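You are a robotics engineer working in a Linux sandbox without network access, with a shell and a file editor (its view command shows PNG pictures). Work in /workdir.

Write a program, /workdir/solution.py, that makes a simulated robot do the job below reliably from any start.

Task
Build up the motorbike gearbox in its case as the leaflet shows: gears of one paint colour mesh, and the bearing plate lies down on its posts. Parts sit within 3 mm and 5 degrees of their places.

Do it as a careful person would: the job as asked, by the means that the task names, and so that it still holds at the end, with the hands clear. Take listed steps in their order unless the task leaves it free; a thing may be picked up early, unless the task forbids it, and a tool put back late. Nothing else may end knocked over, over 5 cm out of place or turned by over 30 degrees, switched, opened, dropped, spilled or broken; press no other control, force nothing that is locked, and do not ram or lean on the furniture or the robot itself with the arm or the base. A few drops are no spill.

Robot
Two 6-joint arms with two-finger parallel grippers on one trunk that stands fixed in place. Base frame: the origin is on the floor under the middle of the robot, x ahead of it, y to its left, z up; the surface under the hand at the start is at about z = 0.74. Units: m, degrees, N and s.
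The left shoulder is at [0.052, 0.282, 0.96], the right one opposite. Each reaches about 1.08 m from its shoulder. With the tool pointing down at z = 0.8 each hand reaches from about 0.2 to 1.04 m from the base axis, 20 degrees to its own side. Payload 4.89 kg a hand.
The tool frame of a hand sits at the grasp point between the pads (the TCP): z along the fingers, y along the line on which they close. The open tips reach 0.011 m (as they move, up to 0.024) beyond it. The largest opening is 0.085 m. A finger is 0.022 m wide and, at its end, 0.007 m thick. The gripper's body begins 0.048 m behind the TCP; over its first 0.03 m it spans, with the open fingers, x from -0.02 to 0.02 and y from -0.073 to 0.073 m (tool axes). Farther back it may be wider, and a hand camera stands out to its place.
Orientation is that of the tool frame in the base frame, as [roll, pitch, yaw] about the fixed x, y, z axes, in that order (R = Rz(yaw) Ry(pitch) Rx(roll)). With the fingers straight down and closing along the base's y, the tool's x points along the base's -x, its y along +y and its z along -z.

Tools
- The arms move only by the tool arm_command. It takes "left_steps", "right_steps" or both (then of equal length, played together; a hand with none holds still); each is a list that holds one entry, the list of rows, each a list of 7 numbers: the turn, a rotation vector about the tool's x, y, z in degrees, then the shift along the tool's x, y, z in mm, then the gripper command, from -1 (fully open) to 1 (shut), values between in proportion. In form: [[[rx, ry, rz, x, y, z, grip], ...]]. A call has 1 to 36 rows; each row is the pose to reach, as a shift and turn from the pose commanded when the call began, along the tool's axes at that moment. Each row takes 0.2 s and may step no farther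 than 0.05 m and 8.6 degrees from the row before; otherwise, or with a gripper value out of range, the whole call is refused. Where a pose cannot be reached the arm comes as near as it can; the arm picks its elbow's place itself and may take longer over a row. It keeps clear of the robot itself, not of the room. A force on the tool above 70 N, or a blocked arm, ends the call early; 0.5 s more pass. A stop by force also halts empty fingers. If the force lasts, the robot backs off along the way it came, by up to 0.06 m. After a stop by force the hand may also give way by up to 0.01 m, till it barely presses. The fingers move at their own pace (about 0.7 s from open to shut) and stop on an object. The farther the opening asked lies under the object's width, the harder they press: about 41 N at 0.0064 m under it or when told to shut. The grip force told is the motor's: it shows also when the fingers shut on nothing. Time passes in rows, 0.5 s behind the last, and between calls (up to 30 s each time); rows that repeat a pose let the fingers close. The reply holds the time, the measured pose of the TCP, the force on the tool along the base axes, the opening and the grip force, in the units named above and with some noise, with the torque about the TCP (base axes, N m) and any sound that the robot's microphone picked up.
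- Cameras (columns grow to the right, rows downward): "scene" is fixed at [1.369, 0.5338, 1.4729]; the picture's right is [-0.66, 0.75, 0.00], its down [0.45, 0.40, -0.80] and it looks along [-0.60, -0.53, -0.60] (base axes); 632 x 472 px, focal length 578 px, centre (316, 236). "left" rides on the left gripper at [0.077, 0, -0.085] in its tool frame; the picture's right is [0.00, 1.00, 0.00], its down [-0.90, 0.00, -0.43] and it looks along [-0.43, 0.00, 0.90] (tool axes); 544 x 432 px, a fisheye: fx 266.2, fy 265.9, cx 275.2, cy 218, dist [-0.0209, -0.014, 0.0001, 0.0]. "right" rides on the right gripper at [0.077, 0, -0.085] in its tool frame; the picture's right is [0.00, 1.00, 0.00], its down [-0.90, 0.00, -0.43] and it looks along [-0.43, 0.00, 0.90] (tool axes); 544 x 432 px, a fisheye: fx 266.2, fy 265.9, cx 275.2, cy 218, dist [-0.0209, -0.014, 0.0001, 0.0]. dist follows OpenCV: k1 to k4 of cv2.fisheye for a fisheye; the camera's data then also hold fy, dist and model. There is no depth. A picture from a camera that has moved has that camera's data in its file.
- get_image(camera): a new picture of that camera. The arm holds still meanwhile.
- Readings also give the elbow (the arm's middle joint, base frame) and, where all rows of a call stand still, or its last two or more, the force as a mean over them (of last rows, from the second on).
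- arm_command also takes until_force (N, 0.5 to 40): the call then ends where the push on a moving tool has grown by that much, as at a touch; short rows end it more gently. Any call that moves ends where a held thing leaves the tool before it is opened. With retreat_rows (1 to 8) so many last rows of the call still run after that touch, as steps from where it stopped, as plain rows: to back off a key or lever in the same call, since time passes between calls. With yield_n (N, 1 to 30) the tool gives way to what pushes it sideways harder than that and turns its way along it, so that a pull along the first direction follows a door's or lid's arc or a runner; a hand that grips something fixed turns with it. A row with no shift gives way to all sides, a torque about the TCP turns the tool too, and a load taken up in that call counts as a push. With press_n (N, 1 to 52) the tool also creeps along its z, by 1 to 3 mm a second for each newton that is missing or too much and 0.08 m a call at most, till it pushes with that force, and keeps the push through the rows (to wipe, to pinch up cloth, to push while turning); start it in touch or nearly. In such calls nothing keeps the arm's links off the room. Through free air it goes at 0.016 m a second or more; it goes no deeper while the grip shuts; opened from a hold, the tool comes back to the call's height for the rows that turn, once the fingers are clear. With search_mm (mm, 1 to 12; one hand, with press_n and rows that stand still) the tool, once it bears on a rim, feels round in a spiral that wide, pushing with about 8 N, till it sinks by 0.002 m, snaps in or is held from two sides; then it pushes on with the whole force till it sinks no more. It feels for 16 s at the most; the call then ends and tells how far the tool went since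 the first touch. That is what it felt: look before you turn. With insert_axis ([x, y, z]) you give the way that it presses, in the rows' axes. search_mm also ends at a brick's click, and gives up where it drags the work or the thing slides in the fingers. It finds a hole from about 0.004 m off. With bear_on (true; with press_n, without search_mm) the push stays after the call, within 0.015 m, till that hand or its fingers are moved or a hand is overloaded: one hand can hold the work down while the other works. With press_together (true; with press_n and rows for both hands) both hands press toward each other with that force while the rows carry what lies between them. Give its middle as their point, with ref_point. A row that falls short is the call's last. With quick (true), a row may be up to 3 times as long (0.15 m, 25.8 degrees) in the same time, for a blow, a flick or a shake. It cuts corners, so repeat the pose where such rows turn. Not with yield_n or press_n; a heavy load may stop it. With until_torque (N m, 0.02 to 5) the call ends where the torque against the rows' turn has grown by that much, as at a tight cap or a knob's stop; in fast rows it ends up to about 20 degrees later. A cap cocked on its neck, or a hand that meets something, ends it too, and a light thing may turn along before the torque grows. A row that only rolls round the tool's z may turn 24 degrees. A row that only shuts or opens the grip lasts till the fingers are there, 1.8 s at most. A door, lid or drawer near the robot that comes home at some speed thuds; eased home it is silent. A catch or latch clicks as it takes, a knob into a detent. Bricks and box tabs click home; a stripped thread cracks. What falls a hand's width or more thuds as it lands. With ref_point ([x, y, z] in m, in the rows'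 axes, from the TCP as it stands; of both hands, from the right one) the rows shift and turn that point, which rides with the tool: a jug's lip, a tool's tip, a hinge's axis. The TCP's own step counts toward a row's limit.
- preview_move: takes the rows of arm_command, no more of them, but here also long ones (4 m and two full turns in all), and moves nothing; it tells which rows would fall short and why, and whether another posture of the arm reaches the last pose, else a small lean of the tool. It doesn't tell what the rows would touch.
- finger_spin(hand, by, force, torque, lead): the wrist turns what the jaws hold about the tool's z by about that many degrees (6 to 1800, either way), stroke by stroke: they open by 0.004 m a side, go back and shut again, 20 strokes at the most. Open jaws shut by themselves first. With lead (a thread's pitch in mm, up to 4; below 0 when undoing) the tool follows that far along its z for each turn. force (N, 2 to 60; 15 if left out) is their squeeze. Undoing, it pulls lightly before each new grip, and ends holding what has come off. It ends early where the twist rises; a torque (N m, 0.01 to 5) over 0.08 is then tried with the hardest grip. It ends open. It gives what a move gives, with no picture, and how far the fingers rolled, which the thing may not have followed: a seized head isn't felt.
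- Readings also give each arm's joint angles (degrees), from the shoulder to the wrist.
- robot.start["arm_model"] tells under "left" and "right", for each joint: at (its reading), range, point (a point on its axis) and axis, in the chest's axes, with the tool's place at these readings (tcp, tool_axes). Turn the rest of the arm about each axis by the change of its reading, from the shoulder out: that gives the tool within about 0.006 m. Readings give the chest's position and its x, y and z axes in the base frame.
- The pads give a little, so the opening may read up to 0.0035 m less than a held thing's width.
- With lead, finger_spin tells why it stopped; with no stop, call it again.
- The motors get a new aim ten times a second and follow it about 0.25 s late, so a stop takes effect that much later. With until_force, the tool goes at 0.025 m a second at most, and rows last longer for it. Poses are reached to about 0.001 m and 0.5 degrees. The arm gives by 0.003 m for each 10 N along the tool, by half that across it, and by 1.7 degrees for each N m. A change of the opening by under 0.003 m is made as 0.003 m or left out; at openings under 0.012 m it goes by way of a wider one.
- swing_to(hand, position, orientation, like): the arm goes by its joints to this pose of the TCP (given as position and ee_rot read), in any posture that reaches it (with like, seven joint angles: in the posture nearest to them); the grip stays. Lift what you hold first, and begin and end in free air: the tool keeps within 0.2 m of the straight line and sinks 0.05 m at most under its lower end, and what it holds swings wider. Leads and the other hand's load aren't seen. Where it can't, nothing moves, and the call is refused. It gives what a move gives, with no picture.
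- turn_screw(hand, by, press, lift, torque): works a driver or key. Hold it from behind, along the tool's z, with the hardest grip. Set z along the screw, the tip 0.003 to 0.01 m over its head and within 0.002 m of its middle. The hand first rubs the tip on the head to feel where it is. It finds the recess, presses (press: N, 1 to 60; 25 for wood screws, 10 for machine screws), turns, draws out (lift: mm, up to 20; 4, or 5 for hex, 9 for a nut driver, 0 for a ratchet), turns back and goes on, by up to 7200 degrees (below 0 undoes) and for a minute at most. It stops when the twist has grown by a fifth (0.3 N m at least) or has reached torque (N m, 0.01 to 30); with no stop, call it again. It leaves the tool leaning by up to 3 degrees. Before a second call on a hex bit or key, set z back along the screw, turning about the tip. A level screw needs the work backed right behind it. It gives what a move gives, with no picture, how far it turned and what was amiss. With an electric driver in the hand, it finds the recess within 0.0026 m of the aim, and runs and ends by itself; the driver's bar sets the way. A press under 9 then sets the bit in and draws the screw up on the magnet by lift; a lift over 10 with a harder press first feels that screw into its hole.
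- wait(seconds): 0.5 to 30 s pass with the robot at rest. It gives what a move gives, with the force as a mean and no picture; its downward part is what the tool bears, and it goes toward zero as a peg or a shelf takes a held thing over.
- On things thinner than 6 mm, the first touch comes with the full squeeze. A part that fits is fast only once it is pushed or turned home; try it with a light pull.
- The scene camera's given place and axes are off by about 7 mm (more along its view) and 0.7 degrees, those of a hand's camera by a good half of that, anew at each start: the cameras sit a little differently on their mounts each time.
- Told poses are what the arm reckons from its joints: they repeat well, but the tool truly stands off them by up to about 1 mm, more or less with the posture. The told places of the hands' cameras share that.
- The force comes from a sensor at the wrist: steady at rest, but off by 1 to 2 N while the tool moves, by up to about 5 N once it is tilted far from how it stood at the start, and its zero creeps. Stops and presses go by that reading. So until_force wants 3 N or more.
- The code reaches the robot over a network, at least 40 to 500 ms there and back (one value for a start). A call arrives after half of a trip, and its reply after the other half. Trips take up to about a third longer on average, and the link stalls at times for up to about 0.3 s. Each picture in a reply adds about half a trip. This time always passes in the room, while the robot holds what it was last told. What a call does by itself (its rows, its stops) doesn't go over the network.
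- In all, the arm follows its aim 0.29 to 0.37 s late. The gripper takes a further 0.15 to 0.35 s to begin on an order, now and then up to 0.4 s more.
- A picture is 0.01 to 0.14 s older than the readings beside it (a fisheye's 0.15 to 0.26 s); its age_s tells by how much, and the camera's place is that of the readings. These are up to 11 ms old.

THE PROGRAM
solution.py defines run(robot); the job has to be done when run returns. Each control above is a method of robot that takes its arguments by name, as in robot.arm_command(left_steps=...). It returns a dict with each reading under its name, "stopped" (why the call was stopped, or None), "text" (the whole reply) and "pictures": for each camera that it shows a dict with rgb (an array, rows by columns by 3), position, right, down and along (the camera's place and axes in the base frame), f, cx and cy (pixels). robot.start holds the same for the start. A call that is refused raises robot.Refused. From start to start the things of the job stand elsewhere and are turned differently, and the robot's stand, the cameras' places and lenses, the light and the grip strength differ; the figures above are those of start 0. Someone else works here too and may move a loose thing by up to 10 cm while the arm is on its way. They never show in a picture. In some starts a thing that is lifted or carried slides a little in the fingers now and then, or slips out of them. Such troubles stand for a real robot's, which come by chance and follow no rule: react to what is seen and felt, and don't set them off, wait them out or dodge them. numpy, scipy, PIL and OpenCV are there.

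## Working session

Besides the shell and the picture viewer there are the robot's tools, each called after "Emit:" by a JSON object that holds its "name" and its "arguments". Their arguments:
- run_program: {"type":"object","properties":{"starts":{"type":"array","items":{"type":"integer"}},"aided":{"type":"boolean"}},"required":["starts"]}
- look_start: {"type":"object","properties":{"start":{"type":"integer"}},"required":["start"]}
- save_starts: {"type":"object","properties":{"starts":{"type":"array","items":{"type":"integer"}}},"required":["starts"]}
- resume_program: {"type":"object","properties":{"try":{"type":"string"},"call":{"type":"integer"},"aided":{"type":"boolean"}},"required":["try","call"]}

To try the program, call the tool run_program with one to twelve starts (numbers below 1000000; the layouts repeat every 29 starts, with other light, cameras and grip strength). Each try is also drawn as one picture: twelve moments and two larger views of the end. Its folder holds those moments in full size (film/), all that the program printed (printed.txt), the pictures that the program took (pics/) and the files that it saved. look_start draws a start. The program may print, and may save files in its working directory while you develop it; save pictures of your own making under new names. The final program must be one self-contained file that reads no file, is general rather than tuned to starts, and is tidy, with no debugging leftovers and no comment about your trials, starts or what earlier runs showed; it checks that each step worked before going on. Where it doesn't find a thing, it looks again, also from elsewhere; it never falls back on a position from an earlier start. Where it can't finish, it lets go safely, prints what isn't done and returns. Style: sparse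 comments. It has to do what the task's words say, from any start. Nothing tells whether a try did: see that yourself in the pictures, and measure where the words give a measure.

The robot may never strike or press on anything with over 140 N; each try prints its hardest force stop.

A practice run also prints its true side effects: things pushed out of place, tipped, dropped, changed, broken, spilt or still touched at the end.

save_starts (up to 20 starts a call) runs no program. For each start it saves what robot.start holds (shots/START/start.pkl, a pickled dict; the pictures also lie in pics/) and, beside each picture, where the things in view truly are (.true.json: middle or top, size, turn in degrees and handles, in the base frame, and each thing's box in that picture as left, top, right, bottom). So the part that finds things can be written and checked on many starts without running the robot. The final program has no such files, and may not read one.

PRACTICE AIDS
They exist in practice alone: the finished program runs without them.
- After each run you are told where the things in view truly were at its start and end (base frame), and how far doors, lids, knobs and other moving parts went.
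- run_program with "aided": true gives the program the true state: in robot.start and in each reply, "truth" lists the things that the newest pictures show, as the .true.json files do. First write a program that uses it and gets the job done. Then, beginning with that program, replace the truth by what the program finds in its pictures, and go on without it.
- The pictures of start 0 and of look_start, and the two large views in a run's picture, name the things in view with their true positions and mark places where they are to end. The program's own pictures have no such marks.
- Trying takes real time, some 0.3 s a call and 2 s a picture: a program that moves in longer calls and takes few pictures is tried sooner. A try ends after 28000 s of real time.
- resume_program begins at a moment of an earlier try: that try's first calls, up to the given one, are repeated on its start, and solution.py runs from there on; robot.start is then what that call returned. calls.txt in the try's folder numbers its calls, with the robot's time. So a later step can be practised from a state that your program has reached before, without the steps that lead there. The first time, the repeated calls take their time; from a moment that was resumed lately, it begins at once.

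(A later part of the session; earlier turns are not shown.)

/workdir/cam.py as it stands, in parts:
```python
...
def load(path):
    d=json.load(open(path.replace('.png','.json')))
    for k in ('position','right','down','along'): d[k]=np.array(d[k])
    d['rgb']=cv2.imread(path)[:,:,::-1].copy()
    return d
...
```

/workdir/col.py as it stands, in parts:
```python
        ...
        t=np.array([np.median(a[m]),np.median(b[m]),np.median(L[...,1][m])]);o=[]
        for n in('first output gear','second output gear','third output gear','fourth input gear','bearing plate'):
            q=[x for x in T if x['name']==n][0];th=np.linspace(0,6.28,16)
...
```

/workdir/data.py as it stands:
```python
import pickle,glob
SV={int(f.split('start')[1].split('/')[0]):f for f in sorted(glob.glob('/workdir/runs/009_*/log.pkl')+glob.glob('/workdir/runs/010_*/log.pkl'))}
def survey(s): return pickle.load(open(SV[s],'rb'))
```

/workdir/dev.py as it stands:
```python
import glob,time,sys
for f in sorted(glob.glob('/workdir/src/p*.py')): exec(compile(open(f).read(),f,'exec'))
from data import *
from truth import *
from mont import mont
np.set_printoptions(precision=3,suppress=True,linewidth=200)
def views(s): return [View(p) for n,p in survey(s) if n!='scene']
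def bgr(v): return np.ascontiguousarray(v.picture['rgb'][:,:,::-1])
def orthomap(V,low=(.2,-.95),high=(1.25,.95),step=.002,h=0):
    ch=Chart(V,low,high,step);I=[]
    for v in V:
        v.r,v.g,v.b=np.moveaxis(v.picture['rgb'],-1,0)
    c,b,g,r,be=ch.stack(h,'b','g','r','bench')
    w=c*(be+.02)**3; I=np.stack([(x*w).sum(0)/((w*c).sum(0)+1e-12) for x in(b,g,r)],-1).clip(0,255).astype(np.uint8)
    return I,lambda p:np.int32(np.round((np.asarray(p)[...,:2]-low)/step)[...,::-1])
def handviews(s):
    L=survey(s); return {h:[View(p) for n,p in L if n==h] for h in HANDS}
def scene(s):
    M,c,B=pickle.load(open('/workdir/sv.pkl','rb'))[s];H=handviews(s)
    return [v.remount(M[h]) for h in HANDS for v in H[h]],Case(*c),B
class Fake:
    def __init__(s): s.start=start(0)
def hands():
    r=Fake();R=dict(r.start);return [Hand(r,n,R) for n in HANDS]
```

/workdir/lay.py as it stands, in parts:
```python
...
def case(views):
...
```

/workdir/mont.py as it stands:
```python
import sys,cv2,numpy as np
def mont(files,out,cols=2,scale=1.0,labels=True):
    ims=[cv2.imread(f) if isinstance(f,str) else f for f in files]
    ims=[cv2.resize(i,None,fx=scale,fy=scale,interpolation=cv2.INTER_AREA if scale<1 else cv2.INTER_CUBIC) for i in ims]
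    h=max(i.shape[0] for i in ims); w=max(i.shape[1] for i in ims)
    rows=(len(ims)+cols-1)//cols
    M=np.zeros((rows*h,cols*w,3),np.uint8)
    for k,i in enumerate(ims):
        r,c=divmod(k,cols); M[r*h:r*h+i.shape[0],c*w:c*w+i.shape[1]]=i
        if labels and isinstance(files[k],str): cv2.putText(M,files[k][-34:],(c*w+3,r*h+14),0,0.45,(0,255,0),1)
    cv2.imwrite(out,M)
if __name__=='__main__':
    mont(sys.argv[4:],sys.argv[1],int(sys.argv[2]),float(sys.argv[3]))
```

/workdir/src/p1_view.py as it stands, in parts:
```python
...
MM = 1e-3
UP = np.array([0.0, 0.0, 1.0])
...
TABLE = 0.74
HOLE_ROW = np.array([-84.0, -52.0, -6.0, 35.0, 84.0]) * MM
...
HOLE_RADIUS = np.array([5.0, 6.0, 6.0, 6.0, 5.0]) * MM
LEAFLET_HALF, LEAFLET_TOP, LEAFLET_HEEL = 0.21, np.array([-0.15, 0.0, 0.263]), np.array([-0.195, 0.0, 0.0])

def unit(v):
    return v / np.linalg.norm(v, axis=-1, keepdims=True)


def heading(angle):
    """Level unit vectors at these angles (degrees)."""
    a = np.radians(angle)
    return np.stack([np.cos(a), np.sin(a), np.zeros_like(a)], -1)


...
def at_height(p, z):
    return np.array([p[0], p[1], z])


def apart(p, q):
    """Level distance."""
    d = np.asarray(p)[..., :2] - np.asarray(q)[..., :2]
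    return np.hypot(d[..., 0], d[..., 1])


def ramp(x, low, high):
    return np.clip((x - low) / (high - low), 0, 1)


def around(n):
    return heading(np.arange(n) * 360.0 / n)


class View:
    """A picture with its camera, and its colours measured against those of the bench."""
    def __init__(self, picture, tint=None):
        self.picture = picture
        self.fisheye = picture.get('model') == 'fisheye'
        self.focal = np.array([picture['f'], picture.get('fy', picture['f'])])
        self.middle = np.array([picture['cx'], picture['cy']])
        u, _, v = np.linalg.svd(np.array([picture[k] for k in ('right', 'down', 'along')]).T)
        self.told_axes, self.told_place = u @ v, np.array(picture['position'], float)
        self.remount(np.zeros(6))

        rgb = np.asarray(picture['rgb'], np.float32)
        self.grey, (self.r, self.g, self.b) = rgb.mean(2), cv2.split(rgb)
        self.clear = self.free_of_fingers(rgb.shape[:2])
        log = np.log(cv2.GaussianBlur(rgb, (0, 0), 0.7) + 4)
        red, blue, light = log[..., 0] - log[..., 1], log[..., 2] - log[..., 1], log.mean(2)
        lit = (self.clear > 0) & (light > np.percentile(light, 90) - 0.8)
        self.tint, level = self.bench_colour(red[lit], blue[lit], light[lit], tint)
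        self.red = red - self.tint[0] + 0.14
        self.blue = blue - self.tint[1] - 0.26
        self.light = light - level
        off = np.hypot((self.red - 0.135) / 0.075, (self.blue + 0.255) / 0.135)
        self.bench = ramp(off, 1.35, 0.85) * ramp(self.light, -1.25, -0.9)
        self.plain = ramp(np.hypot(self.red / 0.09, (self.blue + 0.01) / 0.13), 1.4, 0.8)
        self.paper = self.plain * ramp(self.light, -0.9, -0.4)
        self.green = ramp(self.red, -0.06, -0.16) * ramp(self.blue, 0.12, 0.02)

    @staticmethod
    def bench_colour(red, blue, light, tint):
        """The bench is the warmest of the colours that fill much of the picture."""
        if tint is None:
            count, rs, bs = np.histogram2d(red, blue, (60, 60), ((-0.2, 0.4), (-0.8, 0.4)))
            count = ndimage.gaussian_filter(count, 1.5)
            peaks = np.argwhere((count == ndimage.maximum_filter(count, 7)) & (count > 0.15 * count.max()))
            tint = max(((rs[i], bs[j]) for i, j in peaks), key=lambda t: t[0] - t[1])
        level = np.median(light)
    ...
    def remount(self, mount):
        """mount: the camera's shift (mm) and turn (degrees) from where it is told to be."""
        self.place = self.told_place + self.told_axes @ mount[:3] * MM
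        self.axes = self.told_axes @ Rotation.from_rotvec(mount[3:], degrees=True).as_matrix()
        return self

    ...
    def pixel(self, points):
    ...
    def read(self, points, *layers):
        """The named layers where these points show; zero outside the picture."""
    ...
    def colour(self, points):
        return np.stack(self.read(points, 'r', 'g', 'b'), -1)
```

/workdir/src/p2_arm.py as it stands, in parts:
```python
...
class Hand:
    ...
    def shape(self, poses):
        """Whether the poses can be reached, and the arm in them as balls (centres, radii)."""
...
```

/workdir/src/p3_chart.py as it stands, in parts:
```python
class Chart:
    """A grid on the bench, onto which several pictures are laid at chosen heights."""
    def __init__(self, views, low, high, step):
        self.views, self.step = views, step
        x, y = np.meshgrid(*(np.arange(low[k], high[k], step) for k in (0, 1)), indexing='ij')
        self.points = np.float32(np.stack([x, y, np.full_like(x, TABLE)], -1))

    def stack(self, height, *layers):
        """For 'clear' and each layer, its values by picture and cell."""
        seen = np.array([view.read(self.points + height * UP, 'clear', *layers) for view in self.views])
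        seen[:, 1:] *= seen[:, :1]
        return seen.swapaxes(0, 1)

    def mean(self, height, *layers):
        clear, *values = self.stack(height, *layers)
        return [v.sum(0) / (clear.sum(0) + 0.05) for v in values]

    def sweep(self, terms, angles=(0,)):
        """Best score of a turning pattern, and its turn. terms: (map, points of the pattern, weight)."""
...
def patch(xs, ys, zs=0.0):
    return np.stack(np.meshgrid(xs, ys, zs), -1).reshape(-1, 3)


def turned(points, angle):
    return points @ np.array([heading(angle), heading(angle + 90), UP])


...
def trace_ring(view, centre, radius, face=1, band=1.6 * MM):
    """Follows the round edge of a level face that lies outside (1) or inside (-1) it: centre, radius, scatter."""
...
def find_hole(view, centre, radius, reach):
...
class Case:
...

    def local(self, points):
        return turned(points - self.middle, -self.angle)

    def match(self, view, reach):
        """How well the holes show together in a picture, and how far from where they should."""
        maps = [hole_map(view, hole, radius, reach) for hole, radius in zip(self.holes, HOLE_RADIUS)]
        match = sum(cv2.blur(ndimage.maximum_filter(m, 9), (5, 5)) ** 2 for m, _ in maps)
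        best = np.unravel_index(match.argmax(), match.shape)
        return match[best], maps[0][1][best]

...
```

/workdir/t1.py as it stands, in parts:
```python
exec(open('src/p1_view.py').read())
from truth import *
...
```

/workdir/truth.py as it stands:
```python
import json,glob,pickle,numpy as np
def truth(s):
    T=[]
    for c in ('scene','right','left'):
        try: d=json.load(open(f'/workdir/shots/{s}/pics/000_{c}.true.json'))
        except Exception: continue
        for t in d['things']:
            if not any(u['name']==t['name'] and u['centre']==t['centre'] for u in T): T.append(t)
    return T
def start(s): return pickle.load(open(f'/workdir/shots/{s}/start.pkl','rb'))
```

```bash
cd /workdir && python3 - <<'EOF'
s=open('src/p1_view.py').read()
a=s.index("        self.red = red - self.tint[0]");b=s.index("    @staticmethod")
s=s[:a]+'''        red, blue, self.light = red - self.tint[0] + 0.14, blue - self.tint[1] - 0.26, light - level
        off = np.hypot((red - 0.135) / 0.075, (blue + 0.255) / 0.135)
        self.bench = ramp(off, 1.35, 0.85) * ramp(self.light, -1.25, -0.9)
        self.plain = ramp(np.hypot(red / 0.09, (blue + 0.01) / 0.13), 1.4, 0.8)
        self.paper = self.plain * ramp(self.light, -0.9, -0.4)
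        self.green = ramp(red, -0.06, -0.16) * ramp(blue, 0.12, 0.02)
        self.yellow = ramp(blue, -0.42, -0.62) * ramp(abs(red - 0.2), 0.25, 0.15)
        self.red = ramp(red, 0.3, 0.7) * ramp(blue, -0.4, -0.2)
        self.blue = ramp(blue - red, 0.3, 0.7)

'''+s[b:]
open('src/p1_view.py','w').write(s)
EOF
cat > t3.py <<'EOF'
from dev import *
import collections
D=collections.defaultdict(list);r=np.arange(4,36,.25)*MM
def add(key,V,T):
    for t in T:
        p=np.array(t['centre']);n=t['name']
        if 'gear' in n or 'collar' in n:
            P=at_height(p,t['foot_top_z'][1])+around(36)[:,None]*r[:,None];lay={'fir':'plain','sec':'yellow','thi':'red','fou':'blue','thr':'yellow'}[n[:3]]
            W=[v for v in V if unit(v.place-p)[2]>.75 and v.read(P,'clear').min()>.9]
            if not W: continue
            a=np.mean([v.read(P,lay,'bench') for v in W],(0,2))
            D[n,key].append((r[np.where(a[0]>.5*a[0].max())[0][-1]]*1e3,a[0].max(),r[np.where(a[1]<.5)[0][-1]]*1e3,r[a[0].argmax()]*1e3))
for s in sorted(SV): add('far',scene(s)[0],truth(s))
M,c,B=pickle.load(open('sv.pkl','rb'))[0];L=pickle.load(open('runs/005_start0/log.pkl','rb'));add('near',[View(c).remount(M[h]) for h,r_,c in L],truth(0))
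for k in sorted(D): print(k,np.mean(D[k],0).round(2),np.std(D[k],0).round(2))
EOF
python3 t3.py
```

```text
('first input gear', 'far') [12.62  1.   13.25  7.65] [0.42 0.   0.5  0.57]
('first input gear', 'near') [14.25  1.   15.    7.75] [0. 0. 0. 0.]
('first output gear', 'far') [27.9   1.   28.62  8.  ] [0.55 0.   0.59 0.57]
('first output gear', 'near') [29.75  1.   30.5   5.5 ] [0. 0. 0. 0.]
('fourth input gear', 'far') [16.62  1.   22.5   7.2 ] [0.44 0.01 0.35 1.45]
('fourth input gear', 'near') [17.25  1.   21.75  8.25] [0. 0. 0. 0.]
('fourth output gear', 'far') [15.32  1.   20.9   7.42] [0.43 0.   0.34 1.17]
('fourth output gear', 'near') [15.5   1.   20.25  8.25] [0. 0. 0. 0.]
('second input gear', 'far') [12.55  1.   14.12  6.15] [0.64 0.   0.42 1.17]
('second input gear', 'near') [12.75  1.   13.75  8.25] [0. 0. 0. 0.]
('second output gear', 'far') [20.52  1.   23.82  7.05] [0.56 0.   2.06 0.86]
('second output gear', 'near') [20.5   1.   26.25  8.75] [0. 0. 0. 0.]
('third input gear', 'far') [13.92  0.99 18.62  8.02] [0.58 0.02 0.39 0.58]
('third output gear', 'far') [17.82  1.   23.7   8.35] [0.34 0.   0.42 0.84]
('third output gear', 'near') [17.    1.   24.75  7.75] [0. 0. 0. 0.]
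('thrust collar', 'far') [11.54  0.94 13.14  6.95] [0.41 0.06 0.29 0.93]
('thrust collar', 'near') [12.25  1.   13.    9.38] [0.   0.   0.   0.12]
```

```bash
cd /workdir && cat >> src/p1_view.py <<'EOF'

    def grain(self, point):
        """The width of a pixel at a point."""
        return np.linalg.norm(point - self.place) / self.focal[0]

    def mask_leaflets(self, stands):
        ends = LEAFLET_HALF * heading([90, 90, -90, -90, 90])
        for stand in stands:
            for depth in (LEAFLET_TOP, LEAFLET_HEEL):
                corners = turned(ends + np.outer([0, 1, 1, 0, 0], depth), stand[2]) + at_height(stand, TABLE)
                rim = np.linspace(corners[:-1], corners[1:], 30, axis=1).reshape(-1, 3)
                cv2.fillPoly(self.clear, [np.int32(self.pixel(rim))], 0.0)
        return self
EOF
cat > src/p4_parts.py <<'EOF'


def best_views(views, points):
    """The nearest of the pictures that show these points, and not from too low."""
    middle = points.mean(0)
    views = [v for v in views if v.read(points, 'clear').mean() > 0.9 and unit(v.place - middle)[2] > 0.45]
    views.sort(key=lambda v: v.grain(middle))
    return [v for v in views[:5] if v.grain(middle) < 1.5 * views[0].grain(middle)]


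class Part:
    """A loose part. Its axis points from its foot to its head; hole and seat tell where the foot goes."""

    def __init__(self, name, hole, seat, width, height):
        self.name, self.hole = name, hole
        self.seat, self.width, self.height = TABLE + seat * MM, width * MM, height * MM
        self.centre, self.axis, self.fitted = None, UP, False

    def sightings(self, chart, case):
        """(likeness, centre, axis) of all that looks like this part outside the case, the best first."""
        found = [self.examine(chart.views, centre, axis) for centre, axis in self.guesses(chart, case)
                 if not case.holds(centre)]
        return sorted((f for f in found if f[0] > LEAST), key=lambda f: -f[0])


LEAST = 0.05
class Ring(Part):
    """A gear or a collar, known by its colour, how far out that reaches, and its teeth."""

    def __init__(self, name, hole, seat, width, height, paint, painted, teeth):
        super().__init__(name, hole, seat, width, height)
        self.paint, self.painted, self.teeth = paint, painted * MM, teeth

    def guesses(self, chart, case):
        paint, bench = chart.mean(0.012, self.paint, 'bench')
        terms = [(paint, around(36) * (self.painted - 2 * MM), 1.0), (paint, around(36) * (self.painted + 3 * MM), -0.7),
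                 (bench, around(36) * (self.width / 2 + 8 * MM), 0.3)]
        return [(place + self.height / 2 * UP, UP) for _, place, _ in chart.peaks(*chart.sweep(terms), 0.55, 0.012)[:6]]

    def toothing(self, view, top):
        """The waves round the pitch circle: those of the teeth, and the strongest other count's."""
        ring = view.read(top + around(256) * (max(self.width, 0.034) / 2 - 1.6 * MM), 'light')
        waves = np.fft.rfft(ring) / 128
        return waves[self.teeth], np.delete(abs(waves), self.teeth)[12:40].max()

    def examine(self, views, centre, axis):
        top, spokes = centre + self.height / 2 * UP, around(36)
        views = best_views(views, top + spokes * self.width / 2)
        bores = [trace_ring(v, top, BORE, band=2 * MM) for v in views]
        bores = [c for c, radius, scatter in bores if abs(radius - BORE) < 1.3 * MM and scatter < 0.4 * MM]
        if not bores:
            return 0, centre, axis
        top = np.median(bores, 0)

        def ring(layer, radius):
            return np.median([v.read(top + spokes * radius, layer).mean() for v in views])

        likeness = ring(self.paint, self.painted - 1.3 * MM) * (1 - 0.8 * ring(self.paint, self.painted + 1.3 * MM))
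        likeness *= ramp(ring('bench', self.width / 2 + 7 * MM) + ring('green', self.width / 2 + 7 * MM), 0.15, 0.5)
        if self.paint == 'yellow' and self.width < 0.04:
            rim = np.median([abs(v.read(top + spokes * 0.0148, 'light') - v.read(top + spokes * 0.024, 'light')) for v in views])
            likeness *= ramp(rim, 0.1, 0.3) if self.teeth else ramp(rim, 0.5, 0.3)
            self.dbg.append((top, rim, ring('light', .0095)-ring('light',.024), np.mean([abs(np.fft.rfft(v.read(top + around(256) * .0154, 'light'))[19])/128 for v in views])))
        return likeness, top - self.height / 2 * UP, UP
    dbg=[]


class Rod(Part):
    """A shaft, the drum or a dowel: round steps (length, width), known by their outline and shade."""

    def __init__(self, name, hole, seat, steps, width, shade):
        super().__init__(name, hole, seat, width, sum(length for length, _ in steps))
        self.levels = np.cumsum([0] + [length for length, _ in steps]) * MM - self.height / 2
        self.radii, self.shade = np.array([0] + [across / 2 for _, across in steps] + [0]) * MM, shade

    def guesses(self, chart, case):
        radius, guesses, terms = self.width / 2, [], []
        for height in (0.012, 0.02) if self.height < 0.05 else (0.05, 0.078):
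            light, = chart.mean(height, 'dusk')
            terms += [(light, around(12) * radius / 2, 0.5), (light, around(36) * (radius + 8 * MM), -0.5)]
        for _, place, _ in chart.peaks(*chart.sweep(terms), 0.14, 0.012)[:8]:
            raised = case.carries(place) or 'shaft' in self.name
            guesses.append((place + (self.height / 2 + 6 * MM * raised) * UP, UP))
        light, = chart.mean(0.012 if radius > 0.01 else 0.005, 'dusk')
        along = np.linspace(-0.4, 0.4, 12) * self.height
        terms = [(light, patch(along, [-radius / 2, radius / 2]), 1), (light, patch(along, [-radius - 5 * MM, radius + 5 * MM]), -0.7),
                 (light, patch([-self.height / 2 - 5 * MM, self.height / 2 + 5 * MM], [0]), -0.3)]
        for _, place, angle in chart.peaks(*chart.sweep(terms, np.arange(0, 180, 7.5)), 0.25, 0.02)[:4]:
            guesses += [(place + radius * UP, way * heading(angle)) for way in ((1, -1) if len(self.levels) > 2 else (1,))]
        return guesses

    def outline(self, view, centre, axis):
        """Points of the outline as this camera sees it, and the way out at each."""
        sight = centre - view.place
        side = unit(np.cross(axis, sight) + 1e-9)
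        away, arc, rows = np.cross(side, axis), heading(np.linspace(20, 160, 7))[:, :2], []
        for k, level in enumerate(self.levels):
            radius, end = self.radii[k:k + 2].max(), np.sign(self.radii[k] - self.radii[k + 1]) * axis
            if abs(self.radii[k] - self.radii[k + 1]) > 2 * MM:
                far = away * -np.sign((sight + level * axis) @ end)
                rows += [(level * axis + radius * out, np.cross(axis, out), out + end) for out in arc @ (side, far)]
            if k:
                back = min(self.radii[k] / (sight @ away), 0.7)
                flanks = [way * np.sqrt(1 - back ** 2) * side - back * away for way in (1, -1)]
                count = int(np.sqrt((level - self.levels[k - 1]) / MM)) + 2
                rows += [(t * axis + self.radii[k] * out, axis, out)
                         for t in np.linspace(self.levels[k - 1], level, count)[1:-1] for out in flanks]
        points, along, out = np.array(rows).swapaxes(0, 1)
        normal = unit(np.cross(along, points + sight))
        return centre + points, normal * np.sign((normal * out).sum(1, keepdims=True))

    def align(self, views, centre, axis, ways, reach, swivel):
        """Shifts it along two ways, and swivels it between them, till its outline lies on the pictures' edges."""
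        grid = patch(np.linspace(-1, 1, 9), np.linspace(-1, 1, 9))[:, :2] @ ways
        for scale in (1, 0.35, 0.12):
            trials = []
            for angle in np.unique(np.linspace(-1, 1, 7) * swivel * scale):
                trial, shifts = Rotation.from_rotvec(np.cross(*ways) * angle, degrees=True).apply(axis), grid * reach * scale
                edge = np.mean([edge_strength(v, *self.outline(v, centre, trial), shifts) for v in views], 0)
                trials.append((edge.max(), centre + shifts[edge.argmax()], trial))
            strength, centre, axis = max(trials, key=lambda t: t[0])
        return strength, centre, axis

    def examine(self, views, centre, axis):
        line = np.linspace(-0.3, 0.3, 15)[:, None] * self.height
        views = best_views(views, centre + line * axis * 1.6)
        if not views:
            return 0, centre, axis
        strength, centre, axis = self.align(views, centre, axis, heading([0, 90]), 5 * MM, 0 if axis[2] else 9)
        inside = np.median([v.read(centre + line * axis, 'light') for v in views])
        outside = np.median([v.read(p + 5 * MM * out, 'light') for v in views for p, out in [self.outline(v, centre, axis)]])
        self.dbg.append((centre, strength, inside, inside - outside))
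        return strength * np.interp(inside, self.shade, (0, 1, 1, 0)), centre, axis
    dbg=[]


def edge_strength(view, points, out, shifts):
    """For each shift of an outline, how much the colours on its two sides differ (0 to 1)."""
    insets = np.array([0.6, 1.6])[:, None, None, None] * max(view.grain(points[0]), 0.8 * MM)
    points = points + shifts[:, None]
    inner, outer = np.log(view.colour(np.array([points - insets * out, points + insets * out])) + 12)
    clear = view.read(points[len(shifts) // 2], 'clear')
    return (np.tanh(np.linalg.norm(inner - outer, axis=-1) / 0.6) * clear).mean(0).sum(1) / (clear.sum() + 0.1)


class Plate(Part):
    """The bearing plate; its axis runs along the row of its holes."""

    def holes(self, centre, axis):
        return centre + np.outer(HOLE_ROW, axis) + self.height / 2 * UP

    def guesses(self, chart, case):
        plain, bench = chart.mean(0.012, 'plain', 'bench')
        along, across = np.linspace(-0.09, 0.09, 30), np.linspace(-0.015, 0.015, 6)
        terms = [(plain, patch(along, [-0.016, 0.016]), 0.3), (bench, patch(along, [-0.026, 0.026]), 0.3),
                 (plain, patch([-0.093, 0.093], across), 0.2), (bench, patch([-0.101, 0.101], across), 0.2)]
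        peaks = chart.peaks(*chart.sweep(terms, np.arange(0, 180, 3)), 0.6, 0.05)[:3]
        return [(place + self.height / 2 * UP, way * heading(angle)) for _, place, angle in peaks for way in (1, -1)]

    def examine(self, views, centre, axis, reach=6 * MM):
        rows, places = [], []
        for row, hole, radius in zip(HOLE_ROW, self.holes(centre, axis), HOLE_RADIUS):
            found = [find_hole(v, hole, radius, reach) for v in best_views(views, hole + around(8) * radius)]
            found = [f for f in found if f is not None]
            if found:
                rows.append(row)
                places.append(np.median(found, 0))
        if len(rows) < 3:
            return 0, centre, axis
        axis = unit(np.polyfit(rows, places, 1)[0] * (1, 1, 0))
        middles = np.array(places) - np.outer(rows, axis)
        scatter = apart(middles, middles.mean(0)).max()
        return len(rows) / 5 * ramp(scatter, 3 * MM, MM), at_height(middles.mean(0), centre[2]), axis


def parts_in_order():
    shaft = [(20, 11), (3, 19), (58, 13.4), (17, 11)]
    parts = [Rod('input shaft', 2, 12, shaft, 13.4, (-1.25, -1.0, 0.2, 0.4)),
             Rod('output shaft', 3, 12, shaft, 13.4, (-4, -3, -1.2, -0.95))]
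    pairs = [('white', 'plain', (3, 59, 28.3, 35), (2, 28, 13.0, 15)), ('yellow', 'yellow', (3, 54, 20.5, 31), (2, 34, 12.5, 19)),
             ('red', 'red', (3, 49, 17.5, 28), (2, 39, 13.7, 22)), ('blue', 'blue', (2, 45.5, 16.9, 26), (3, 42, 15.3, 24))]
    for level, (colour, paint, *gears) in enumerate(pairs):
        parts += [Ring(f'{colour} {"input" if hole == 2 else "output"} gear', hole, 37 + 12 * level, width, 12, paint, painted, teeth)
                  for hole, width, painted, teeth in gears]
    parts += [Ring('thrust collar', hole, 85, 24, 10, 'yellow', 11.8, 0) for hole in (2, 3)]
    parts += [Rod('case dowel', hole, 82, [(26, 9.5)], 9.5, (-4, -3, -0.85, -0.6)) for hole in (0, 4)]
    parts += [Rod('selector drum', 1, 12, [(22, 11), (60, 29.5), (16, 11)], 29.5, (-1.8, -1.4, -0.2, 0.1))]
    return parts + [Plate('bearing plate', None, 96, 40, 10)]
EOF
python3 - <<'EOF'
s=open('/workdir/src/p1_view.py').read()
s=s.replace("LEAFLET_HALF,","BORE = 7 * MM\nLEAFLET_HALF,",1)
s=s.replace("        self.blue = ramp(blue - red, 0.3, 0.7)\n","        self.blue = ramp(blue - red, 0.3, 0.7)\n        self.dusk = np.maximum(-self.light, 0) * (1 - np.maximum(self.green, np.maximum(self.red, self.blue)))\n")
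open('/workdir/src/p1_view.py','w').write(s)
s=open('/workdir/src/p3_chart.py').read()
s=s.replace('''    def local(self, points):
        return turned(points - self.middle, -self.angle)
''','''    def local(self, points):
        return turned(points - self.middle, -self.angle)

    def holds(self, point):
        return (abs(self.local(point)[:2]) < (0.094, 0.047)).all()

    def carries(self, point):
        return (abs(self.local(point)[:2]) < (0.101, 0.061)).all()
''')
s=s.replace("self.views, self.step = views, step","self.views, self.step, self.known = views, step, {}")
s=s.replace('''        clear, *values = self.stack(height, *layers)
        return [v.sum(0) / (clear.sum(0) + 0.05) for v in values]
''','''        if (height, layers) not in self.known:
            points = self.points + height * UP
            sums = np.zeros((len(layers) + 1, *points.shape[:2]))
            for view in self.views:
                clear, *values = view.read(points, 'clear', *layers)
                weight = clear / ((points - view.place) ** 2).sum(-1) ** 2
                sums += [weight] + [weight * value for value in values]
            self.known[height, layers] = sums[1:] / (sums[0] + 0.3)
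        return self.known[height, layers]
''')
open('/workdir/src/p3_chart.py','w').write(s)
EOF
cat >> dev.py <<'EOF'
NAME={'first':'white','second':'yellow','third':'red','fourth':'blue'}
def myname(n): w=n.split(); return ' '.join([NAME.get(w[0],w[0])]+w[1:])
def short(n): return ''.join(w[:2] for w in n.split())
EOF
cat > t5.py <<'EOF'
from dev import *
for s in map(int,sys.argv[1:]) if len(sys.argv)>1 else sorted(SV):
    V,c,B=scene(s);[v.mask_leaflets(B) for v in V];t0=time.time();T=truth(s)
    ch=Chart(V,c.middle-.46,c.middle+.46,.002);o=[];seen=set()
    for p in parts_in_order():
        if p.name in seen: continue
        seen.add(p.name);F=p.sightings(ch,c);tr=[np.array(t['centre']) for t in T if myname(t['name'])==p.name]
        good=[max([(f[0],np.linalg.norm(f[1]-q)*1e3) for f in F if np.linalg.norm(f[1]-q)<.0035],default=(0,0)) for q in tr]
        bad=[f for f in F if min(np.linalg.norm(f[1]-q) for q in tr)>=.0035]
        o.append(short(p.name)+' '+','.join('%.2f(%.1f)'%g for g in good)+(' /%.2f%s'%(bad[0][0],'*' if min(apart(bad[0][1],q) for q in tr)<.03 else '') if bad else ''))
    print(s,'%.0fs'%(time.time()-t0),' | '.join(o))
    print('    ',[(short(min(T,key=lambda t:apart(t['centre'],d[0]))['name']),*np.round(d[1:],2).tolist()) for d in Ring.dbg[:3]]);Ring.dbg.clear()
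EOF
python3 t5.py
```

```text
0 9s insh 0.00(0.0) /0.37 | oush 0.73(0.9) | whouge 0.61(0.4) /0.39 | whinge 0.75(0.5) /0.42 | yeouge 0.78(0.3) /0.37 | yeinge 0.51(1.2) /0.22 | reouge 0.69(0.3) | reinge 0.79(0.4) /0.20 | blinge 0.68(0.1) /0.51 | blouge 0.71(0.4) /0.52 | thco 0.63(0.4),0.57(0.4) /0.65 | cado 0.88(0.4),0.00(0.0) /0.77 | sedr 0.75(0.5) /0.45 | bepl 1.00(0.2)
     [('seinge', 0.23999999463558197, 0.03999999910593033, 0.019999999552965164), ('thco', 0.12999999523162842, -0.49000000953674316, 0.0), ('thco', 0.11999999731779099, -0.3199999928474426, 0.0)]
3 9s insh 0.00(0.0) /0.47 | oush 0.76(0.8) /0.20 | whouge 0.60(0.4) /0.39 | whinge 0.68(0.1) /0.39 | yeouge 0.71(0.4) /0.41 | yeinge 0.40(0.8) /0.11 | reouge 0.69(0.3) /0.06 | reinge 0.68(0.4) /0.20 | blinge 0.65(0.3) /0.64 | blouge 0.73(0.3) /0.68 | thco 0.65(0.8),0.54(1.9) /0.58 | cado 0.00(0.0),0.00(0.0) /0.74 | sedr 0.74(0.2) /0.30 | bepl 1.00(0.8)
     [('seinge', 0.23000000417232513, 0.07999999821186066, 0.009999999776482582), ('thco', 0.15000000596046448, -0.4699999988079071, 0.0), ('thco', 0.12999999523162842, -0.3100000023841858, 0.0)]
4 7s insh 0.00(0.0) | oush 0.68(0.3) /0.65 | whouge 0.53(0.9) /0.37 | whinge 0.75(0.6) /0.31 | yeouge 0.66(0.8) /0.38 | yeinge 0.12(1.1) /0.10 | reouge 0.70(0.2) /0.05 | reinge 0.70(0.3) /0.23 | blinge 0.79(0.4) /0.46 | blouge 0.80(0.7) /0.47 | thco 0.49(0.6),0.51(0.6) /0.51 | cado 0.00(0.0),0.00(0.0) /0.71 | sedr 0.00(0.0) /0.32 | bepl 1.00(0.5)
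     [('thco', 0.14000000059604645, -0.46000000834465027, 0.0), ('seinge', 0.17000000178813934, 0.10000000149011612, 0.0), ('thco', 0.10000000149011612, -0.3700000047683716, 0.0)]
5 9s insh 0.00(0.0) /0.37 | oush 0.72(0.5) | whouge 0.64(0.8) /0.35 | whinge 0.69(0.4) /0.35 | yeouge 0.90(0.3) /0.39 | yeinge 0.26(0.4) /0.15 | reouge 0.57(0.6) /0.14 | reinge 0.67(0.6) /0.21 | blinge 0.70(0.9) /0.28 | blouge 0.54(1.3) /0.53 | thco 0.51(1.4),0.64(0.5) /0.51 | cado 0.00(0.0),0.00(0.0) /0.68 | sedr 0.69(0.3) /0.34 | bepl 1.00(1.5)
     [('seinge', 0.1899999976158142, 0.03999999910593033, 0.0), ('thco', 0.11999999731779099, -0.4699999988079071, 0.0), ('thco', 0.12999999523162842, -0.47999998927116394, 0.0)]
8 8s insh 0.00(0.0) /0.43 | oush 0.73(0.7) /0.54 | whouge 0.60(0.3) /0.39 | whinge 0.77(0.4) /0.33 | yeouge 0.88(1.0) /0.39 | yeinge 0.79(0.5) /0.06 | reouge 0.78(0.7) /0.20 | reinge 0.62(0.7) /0.22 | blinge 0.70(0.4) /0.38 | blouge 0.78(0.6) /0.67 | thco 0.54(0.5),0.59(0.5) /0.56 | cado 0.00(0.0),0.00(0.0) /0.87 | sedr 0.00(0.0) /0.43 | bepl 1.00(0.5)
     [('seinge', 0.28999999165534973, 0.25999999046325684, 0.009999999776482582), ('thco', 0.10999999940395355, -0.3199999928474426, 0.0), ('thco', 0.12999999523162842, -0.5600000023841858, 0.0)]
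9 8s insh 0.00(0.0) /0.34 | oush 0.74(1.0) /0.57 | whouge 0.54(0.5) /0.41 | whinge 0.82(0.4) /0.33 | yeouge 0.66(0.5) /0.41 | yeinge 0.53(0.4) /0.14 | reouge 0.80(0.4) | reinge 0.53(0.5) /0.20 | blinge 0.80(0.1) /0.42 | blouge 0.73(0.6) /0.44 | thco 0.56(0.5),0.58(0.5) /0.34 | cado 0.00(0.0),0.00(0.0) /0.78 | sedr 0.00(0.0) /0.48 | bepl 1.00(0.9)
     [('seinge', 0.3100000023841858, 0.07999999821186066, 0.009999999776482582), ('thco', 0.12999999523162842, -0.4300000071525574, 0.0), ('thco', 0.15000000596046448, -0.6200000047683716, 0.0)]
11 9s insh 0.00(0.0) /0.39 | oush 0.70(1.2) /0.16 | whouge 0.49(0.2) /0.38 | whinge 0.58(0.5) /0.34 | yeouge 0.76(0.4) /0.35 | yeinge 0.29(0.6) /0.14 | reouge 0.56(0.4) /0.07 | reinge 0.75(0.1) /0.22 | blinge 0.80(0.3) /0.54 | blouge 0.77(0.4) /0.46 | thco 0.00(0.0),0.60(1.7) /0.52 | cado 0.88(0.2),0.86(0.9) /0.64 | sedr 0.00(0.0) /0.59* | bepl 1.00(1.2)
     [('seinge', 0.20999999344348907, 0.03999999910593033, 0.0), ('thco', 0.12999999523162842, -0.47999998927116394, 0.0), ('thco', 0.1599999964237213, -0.5899999737739563, 0.0)]
18 9s insh 0.00(0.0) /0.32 | oush 0.72(1.1) | whouge 0.44(0.6) /0.41 | whinge 0.65(0.9) /0.33 | yeouge 0.81(0.1) /0.35 | yeinge 0.32(0.3) /0.35 | reouge 0.61(0.5) /0.13 | reinge 0.66(0.8) /0.22 | blinge 0.73(0.5) /0.54 | blouge 0.68(0.3) /0.63 | thco 0.52(0.6),0.62(1.6) /0.63 | cado 0.82(0.4),0.00(0.0) /0.74 | sedr 0.67(0.7) /0.44 | bepl 1.00(0.5)
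     [('seinge', 0.20000000298023224, 0.07000000029802322, 0.009999999776482582), ('thco', 0.11999999731779099, -0.5899999737739563, 0.0), ('thco', 0.11999999731779099, -0.6499999761581421, 0.0)]
21 8s insh 0.00(0.0) /0.47 | oush 0.71(1.0) | whouge 0.60(0.7) /0.39 | whinge 0.64(0.3) /0.31 | yeouge 0.69(0.7) /0.39 | yeinge 0.26(0.5) /0.34 | reouge 0.56(0.7) /0.12 | reinge 0.68(0.2) /0.26 | blinge 0.73(0.2) /0.65 | blouge 0.70(0.3) /0.52 | thco 0.44(0.2),0.54(0.6) /0.52 | cado 0.91(0.6),0.00(0.0) /0.76 | sedr 0.71(0.6) /0.36 | bepl 1.00(1.6)
     [('seinge', 0.18000000715255737, 0.009999999776482582, 0.0), ('thco', 0.10999999940395355, -0.5199999809265137, 0.0), ('thco', 0.1599999964237213, -0.23000000417232513, 0.0)]
28 9s insh 0.00(0.0) /0.41 | oush 0.73(1.0) /0.25 | whouge 0.59(0.7) /0.38 | whinge 0.68(0.8) /0.13 | yeouge 0.78(0.6) /0.41 | yeinge 0.34(0.7) /0.13 | reouge 0.68(0.1) /0.12 | reinge 0.66(0.4) /0.20 | blinge 0.79(0.3) /0.55 | blouge 0.77(0.3) /0.42 | thco 0.55(0.3),0.50(1.2) /0.64 | cado 0.00(0.0),0.00(0.0) /0.71 | sedr 0.00(0.0) /0.44* | bepl 1.00(1.5)
     [('seinge', 0.1899999976158142, 0.019999999552965164, 0.0), ('thco', 0.1599999964237213, -0.46000000834465027, 0.0), ('thco', 0.1599999964237213, -0.46000000834465027, 0.0)]
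```

```bash
cd /workdir && python3 - <<'EOF'
s=open('src/p4_parts.py').read()
a=s.index("        def ring(layer, radius):");b=s.index("class Rod")
s=s[:a]+'''        radii = np.arange(8 * MM, self.width / 2 + 8 * MM, 0.25 * MM)
        layers = np.array([v.read(top + spokes[:, None] * radii[:, None], self.paint, 'bench', 'green', 'light') for v in views])
        paint, bench, green, light = layers.mean((0, 2))
        painted = radii[np.argmax(np.append(paint[4:-1] < 0.5 * paint[:8].max(), True)) + 4]
        likeness = np.exp(-((painted - self.painted) / (1.5 * MM + 0.03 * self.painted)) ** 2)
        likeness *= ramp(paint[:8].max(), 0.4, 0.7) * ramp(bench[-1] + green[-1], 0.15, 0.5)
        if views[0].grain(top) < 0.8 * MM:
            own, other = np.mean([np.abs(self.toothing(v, top)) for v in views], 0)
            likeness *= ramp(own / other, 0.7, 1.2) if self.teeth else ramp(other, 0.09, 0.06)
        elif self.paint == 'yellow':
            likeness *= ramp((light[4] - light[-1] + 0.15) * (1 if self.teeth else -1), -0.35, 0.1)
        return likeness, top - self.height / 2 * UP, UP


'''+s[b:]
a=s.index("        radius, guesses, terms = ");b=s.index("    def outline")
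s=s[:a]+'''        radius, standing, lying, terms = self.width / 2, [], [], []
        ground = ndimage.uniform_filter(chart.mean(0.012, 'plain', 'bench')[1], int(0.06 / chart.step)) > 0.2
        for height in (0.012, 0.02) if self.height < 0.05 else (0.05, 0.078):
            dusk, = chart.mean(height, 'dusk')
            terms += [(dusk, around(12) * radius / 2, 0.5), (dusk, around(36) * (radius + 8 * MM), -0.5)]
        score, turn = chart.sweep(terms)
        for _, place, _ in chart.peaks(score * ground, turn, 0.12, 0.008)[:40]:
            raised = case.carries(place) or 'shaft' in self.name
            standing.append((place + (self.height / 2 + 6 * MM * raised) * UP, UP))
        dusk, = chart.mean(0.012 if radius > 0.01 else 0.005, 'dusk')
        along, both = np.linspace(-0.3, 0.3, 12) * self.height, np.array([-1, 1])
        terms = [(dusk, patch(along, both * radius / 2), 1), (dusk, patch(along, both * (radius + 5 * MM)), -0.7),
                 (dusk, patch(both * (self.height / 2 + 5 * MM), [0]), -0.3)]
        score, turn = chart.sweep(terms, np.arange(0, 180, 7.5))
        for _, place, angle in chart.peaks(score * ground, turn, 0.2, 0.012)[:25]:
            lying.append((place + radius * UP, heading(angle)))
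        ranked = []
        for guesses, count in ((standing, 6), (lying, 2)):
            rated = [(self.darkness(chart.views, *g), g) for g in guesses if vacant(g[0])]
            ranked += [g for dark, g in sorted(rated, key=lambda r: -r[0])[:count] if dark > 0.2]
        return ranked + [(centre, -axis) for centre, axis in ranked if not axis[2] and len(self.levels) > 2]

    def core(self, centre, axis):
        return centre + np.outer(np.linspace(-0.3, 0.3, 13) * self.height, axis)

    def darkness(self, views, centre, axis):
        """How much of its length is darker than what shows on both sides of it (0 to 1)."""
        core, dark = self.core(centre, axis), [0]
        for view in best_views(views, core):
            side = unit(np.cross(axis, centre - view.place)) * (self.width / 2 + 4 * MM)
            left, middle, right = view.read(np.array([core - side, core, core + side]), 'dusk')
            dark.append(ramp(middle - np.maximum(left, right), 0, 0.25).mean())
        return sum(dark) / max(len(dark) - 1, 1)

'''+s[b:]
a=s.index("        line = np.linspace(-0.3, 0.3, 15)");b=s.index("def edge_strength")
s=s[:a]+'''        views = best_views(views, self.core(centre, axis * 1.6))
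        if not views:
            return 0, centre, axis
        reach, swivel = (4 * MM, 0) if axis[2] else (0.1 * self.height + 2 * MM, 9)
        strength, centre, axis = self.align(views, centre, axis, heading([0, 90]), reach, swivel)
        shade = np.median([view.read(self.core(centre, axis), 'light') for view in views])
        self.dbg.append((centre, strength, shade, self.darkness(views, centre, axis)))
        likeness = strength * np.interp(shade, self.shade, (0, 1, 1, 0)) * ramp(self.darkness(views, centre, axis), 0, 0.8)
        return likeness, centre, axis
    dbg=[]


'''+s[b:]
s=s.replace("def guesses(self, chart, case):","def guesses(self, chart, case, vacant):")
s=s.replace('''def sightings(self, chart, case):
        """(likeness, centre, axis) of all that looks like this part outside the case, the best first."""
        found = [self.examine(chart.views, centre, axis) for centre, axis in self.guesses(chart, case)
                 if not case.holds(centre)]''','''def sightings(self, chart, case, vacant):
        """(likeness, centre, axis) of all that looks like this part in a vacant place, the best first."""
        found = [self.examine(chart.views, *guess) for guess in self.guesses(chart, case, vacant) if vacant(guess[0])]''')
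open('src/p4_parts.py','w').write(s)
EOF
cat > t5.py <<'EOF'
from dev import *
for s in map(int,sys.argv[1:]) if len(sys.argv)>1 else sorted(SV):
    V,c,B=scene(s);[v.mask_leaflets(B) for v in V];t0=time.time();T=truth(s)
    ch=Chart(V,c.middle-.46,c.middle+.46,.002);o=[];seen=set()
    def near(p):
        t=min(T,key=lambda t:apart(t['centre'],p));return short(myname(t['name'])) if apart(t['centre'],p)<.03 else str(np.int32(c.local(p)[:2]*1e3))
    for p in parts_in_order():
        if p.name in seen: continue
        seen.add(p.name);F=p.sightings(ch,c,lambda q:not c.holds(q));tr=[np.array(t['centre']) for t in T if myname(t['name'])==p.name]
        good=[max([(f[0],np.linalg.norm(f[1]-q)*1e3) for f in F if np.linalg.norm(f[1]-q)<.0035],default=(0,0)) for q in tr]
        bad=[f for f in F if min(np.linalg.norm(f[1]-q) for q in tr)>=.0035]
        if min(good)[0]<.6 or bad and bad[0][0]>.5*min(good)[0]: o.append(short(p.name)+' '+','.join('%.2f(%.1f)'%g for g in good)+(' /%.2f%s%s'%(bad[0][0],'' if bad[0][2][2] else '_',near(bad[0][1])) if bad else ''))
    print(s,'%.0fs'%(time.time()-t0),' | '.join(o))
EOF
python3 t5.py
```

```text
0 9s insh 0.43(0.7) /0.26_[-434   42] | whouge 0.96(0.4) /0.96[ 372 -130] | blinge 1.00(0.1) /0.72blouge | cado 0.88(0.3),0.90(0.6) /0.77yeouge
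3 9s insh 0.34(1.7) /0.25_[-420   76] | whouge 0.98(0.4) /0.89[253  32] | blinge 0.90(0.3) /0.82blouge | blouge 0.88(0.3) /0.79blinge | cado 0.92(0.6),0.91(1.0) /0.74yeinge
4 8s insh 0.49(1.0) /0.17_[345 203] | whouge 0.77(0.9) /0.92[ 297 -149] | blinge 1.00(0.4) /0.51blouge | cado 0.86(0.9),0.76(0.4) /0.71thco | sedr 0.00(0.0) /0.52_[258 427]
5 8s insh 0.40(1.1) /0.15[-423  -61] | whouge 0.98(0.8) /0.95[299 -95] | blouge 0.92(1.3) /0.58blinge | cado 0.00(0.0),0.00(0.0) /0.77whinge
8 8s insh 0.40(1.0) /0.40[  0 -71] | whouge 0.95(0.3) /0.99[ 253 -127] | blinge 0.96(0.4) /0.51blouge | blouge 1.00(0.6) /0.69blinge | cado 0.00(0.0),0.90(0.3) /0.87yeinge | sedr 0.00(0.0) /0.46_[-332  431]
9 7s insh 0.46(1.5) /0.15[206 -53] | oush 0.74(1.0) /0.57_[-313  427] | whouge 0.96(0.5) /1.00[ 372 -110] | yeinge 0.63(0.4) /0.42thco | cado 0.89(0.3),0.82(0.3) /0.78yeinge | sedr 0.71(0.7) /0.40_[-420   46]
11 8s insh 0.00(0.0) /0.28oush | whouge 0.82(0.2) /0.95[307 137] | blinge 0.97(0.3) /0.72blouge | thco 0.00(0.0),0.99(1.7) /0.43thco | cado 0.88(0.2),0.86(0.9) /0.64yeouge | sedr 0.00(0.0) /0.56sedr
18 9s insh 0.00(0.0) /0.29whinge | whouge 0.95(0.6) /1.00[277  54] | blinge 0.99(0.5) /0.72blouge | blouge 0.95(0.3) /0.58blinge | cado 0.82(0.4),0.91(0.1) /0.74yeouge
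21 8s insh 0.00(0.0) /0.37yeouge | whouge 0.98(0.7) /0.98[353 -44] | blinge 1.00(0.2) /0.90blouge | blouge 0.79(0.3) /0.47blinge | cado 0.91(0.6),0.83(1.1) /0.76yeouge
28 8s insh 0.43(0.4) /0.24_[-322   58] | whouge 0.98(0.7) /1.00[ 313 -173] | blinge 0.97(0.3) /0.72blouge | cado 0.85(0.7),0.90(0.7) /0.71yeinge | sedr 0.00(0.0) /0.37oush
```

```bash
cd /workdir && rm v/a.png; cat >> dev.py <<'EOF'
def crop(v,p,size,n=200,marks=()):
    u=v.pixel(p);k=size*266/np.linalg.norm(v.place-p)/n
    I=cv2.warpAffine(bgr(v),np.array([[k,0,u[0]-n/2*k],[0,k,u[1]-n/2*k]]),(n,n),flags=cv2.INTER_CUBIC|cv2.WARP_INVERSE_MAP);I=np.uint8(255*(I/255.)**.75)
    for m in marks:
        q=np.round((v.pixel(m)-u)/k+n/2).astype(int)
        if q.min()>=0 and q.max()<n: I[q[1],q[0]]=(0,255,0)
    return I
EOF
cat > t3.py <<'EOF'
from dev import *
o=[]
for s,n,k in((4,'drum',0),(8,'drum',0),(28,'drum',0),(5,'dowel',0),(5,'dowel',1),(11,'collar',0),(11,'input sh',0),(21,'input sh',0)):
    V,c,B=scene(s);[v.mask_leaflets(B) for v in V];t=[t for t in truth(s) if n in t['name']][k];p=np.array(t['centre']);W=best_views(V,p[None]);print(s,n,c.local(p),len(W))
    for v in (W*3)[:3]: o.append(crop(v,p,max(.06,max(t['size'])*1.3)))
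mont(o,'v/a.png',6)
EOF
python3 t3.py
```

```text
4 drum [-0.026  0.123  0.015] 5
8 drum [-0.012 -0.105  0.015] 5
28 drum [-0.018 -0.123  0.015] 4
5 dowel [-0.087  0.067  0.019] 5
5 dowel [0.064 0.057 0.019] 5
11 collar [ 0.022 -0.222  0.005] 5
11 input sh [0.177 0.047 0.055] 5
21 input sh [0.168 0.052 0.055] 5
```

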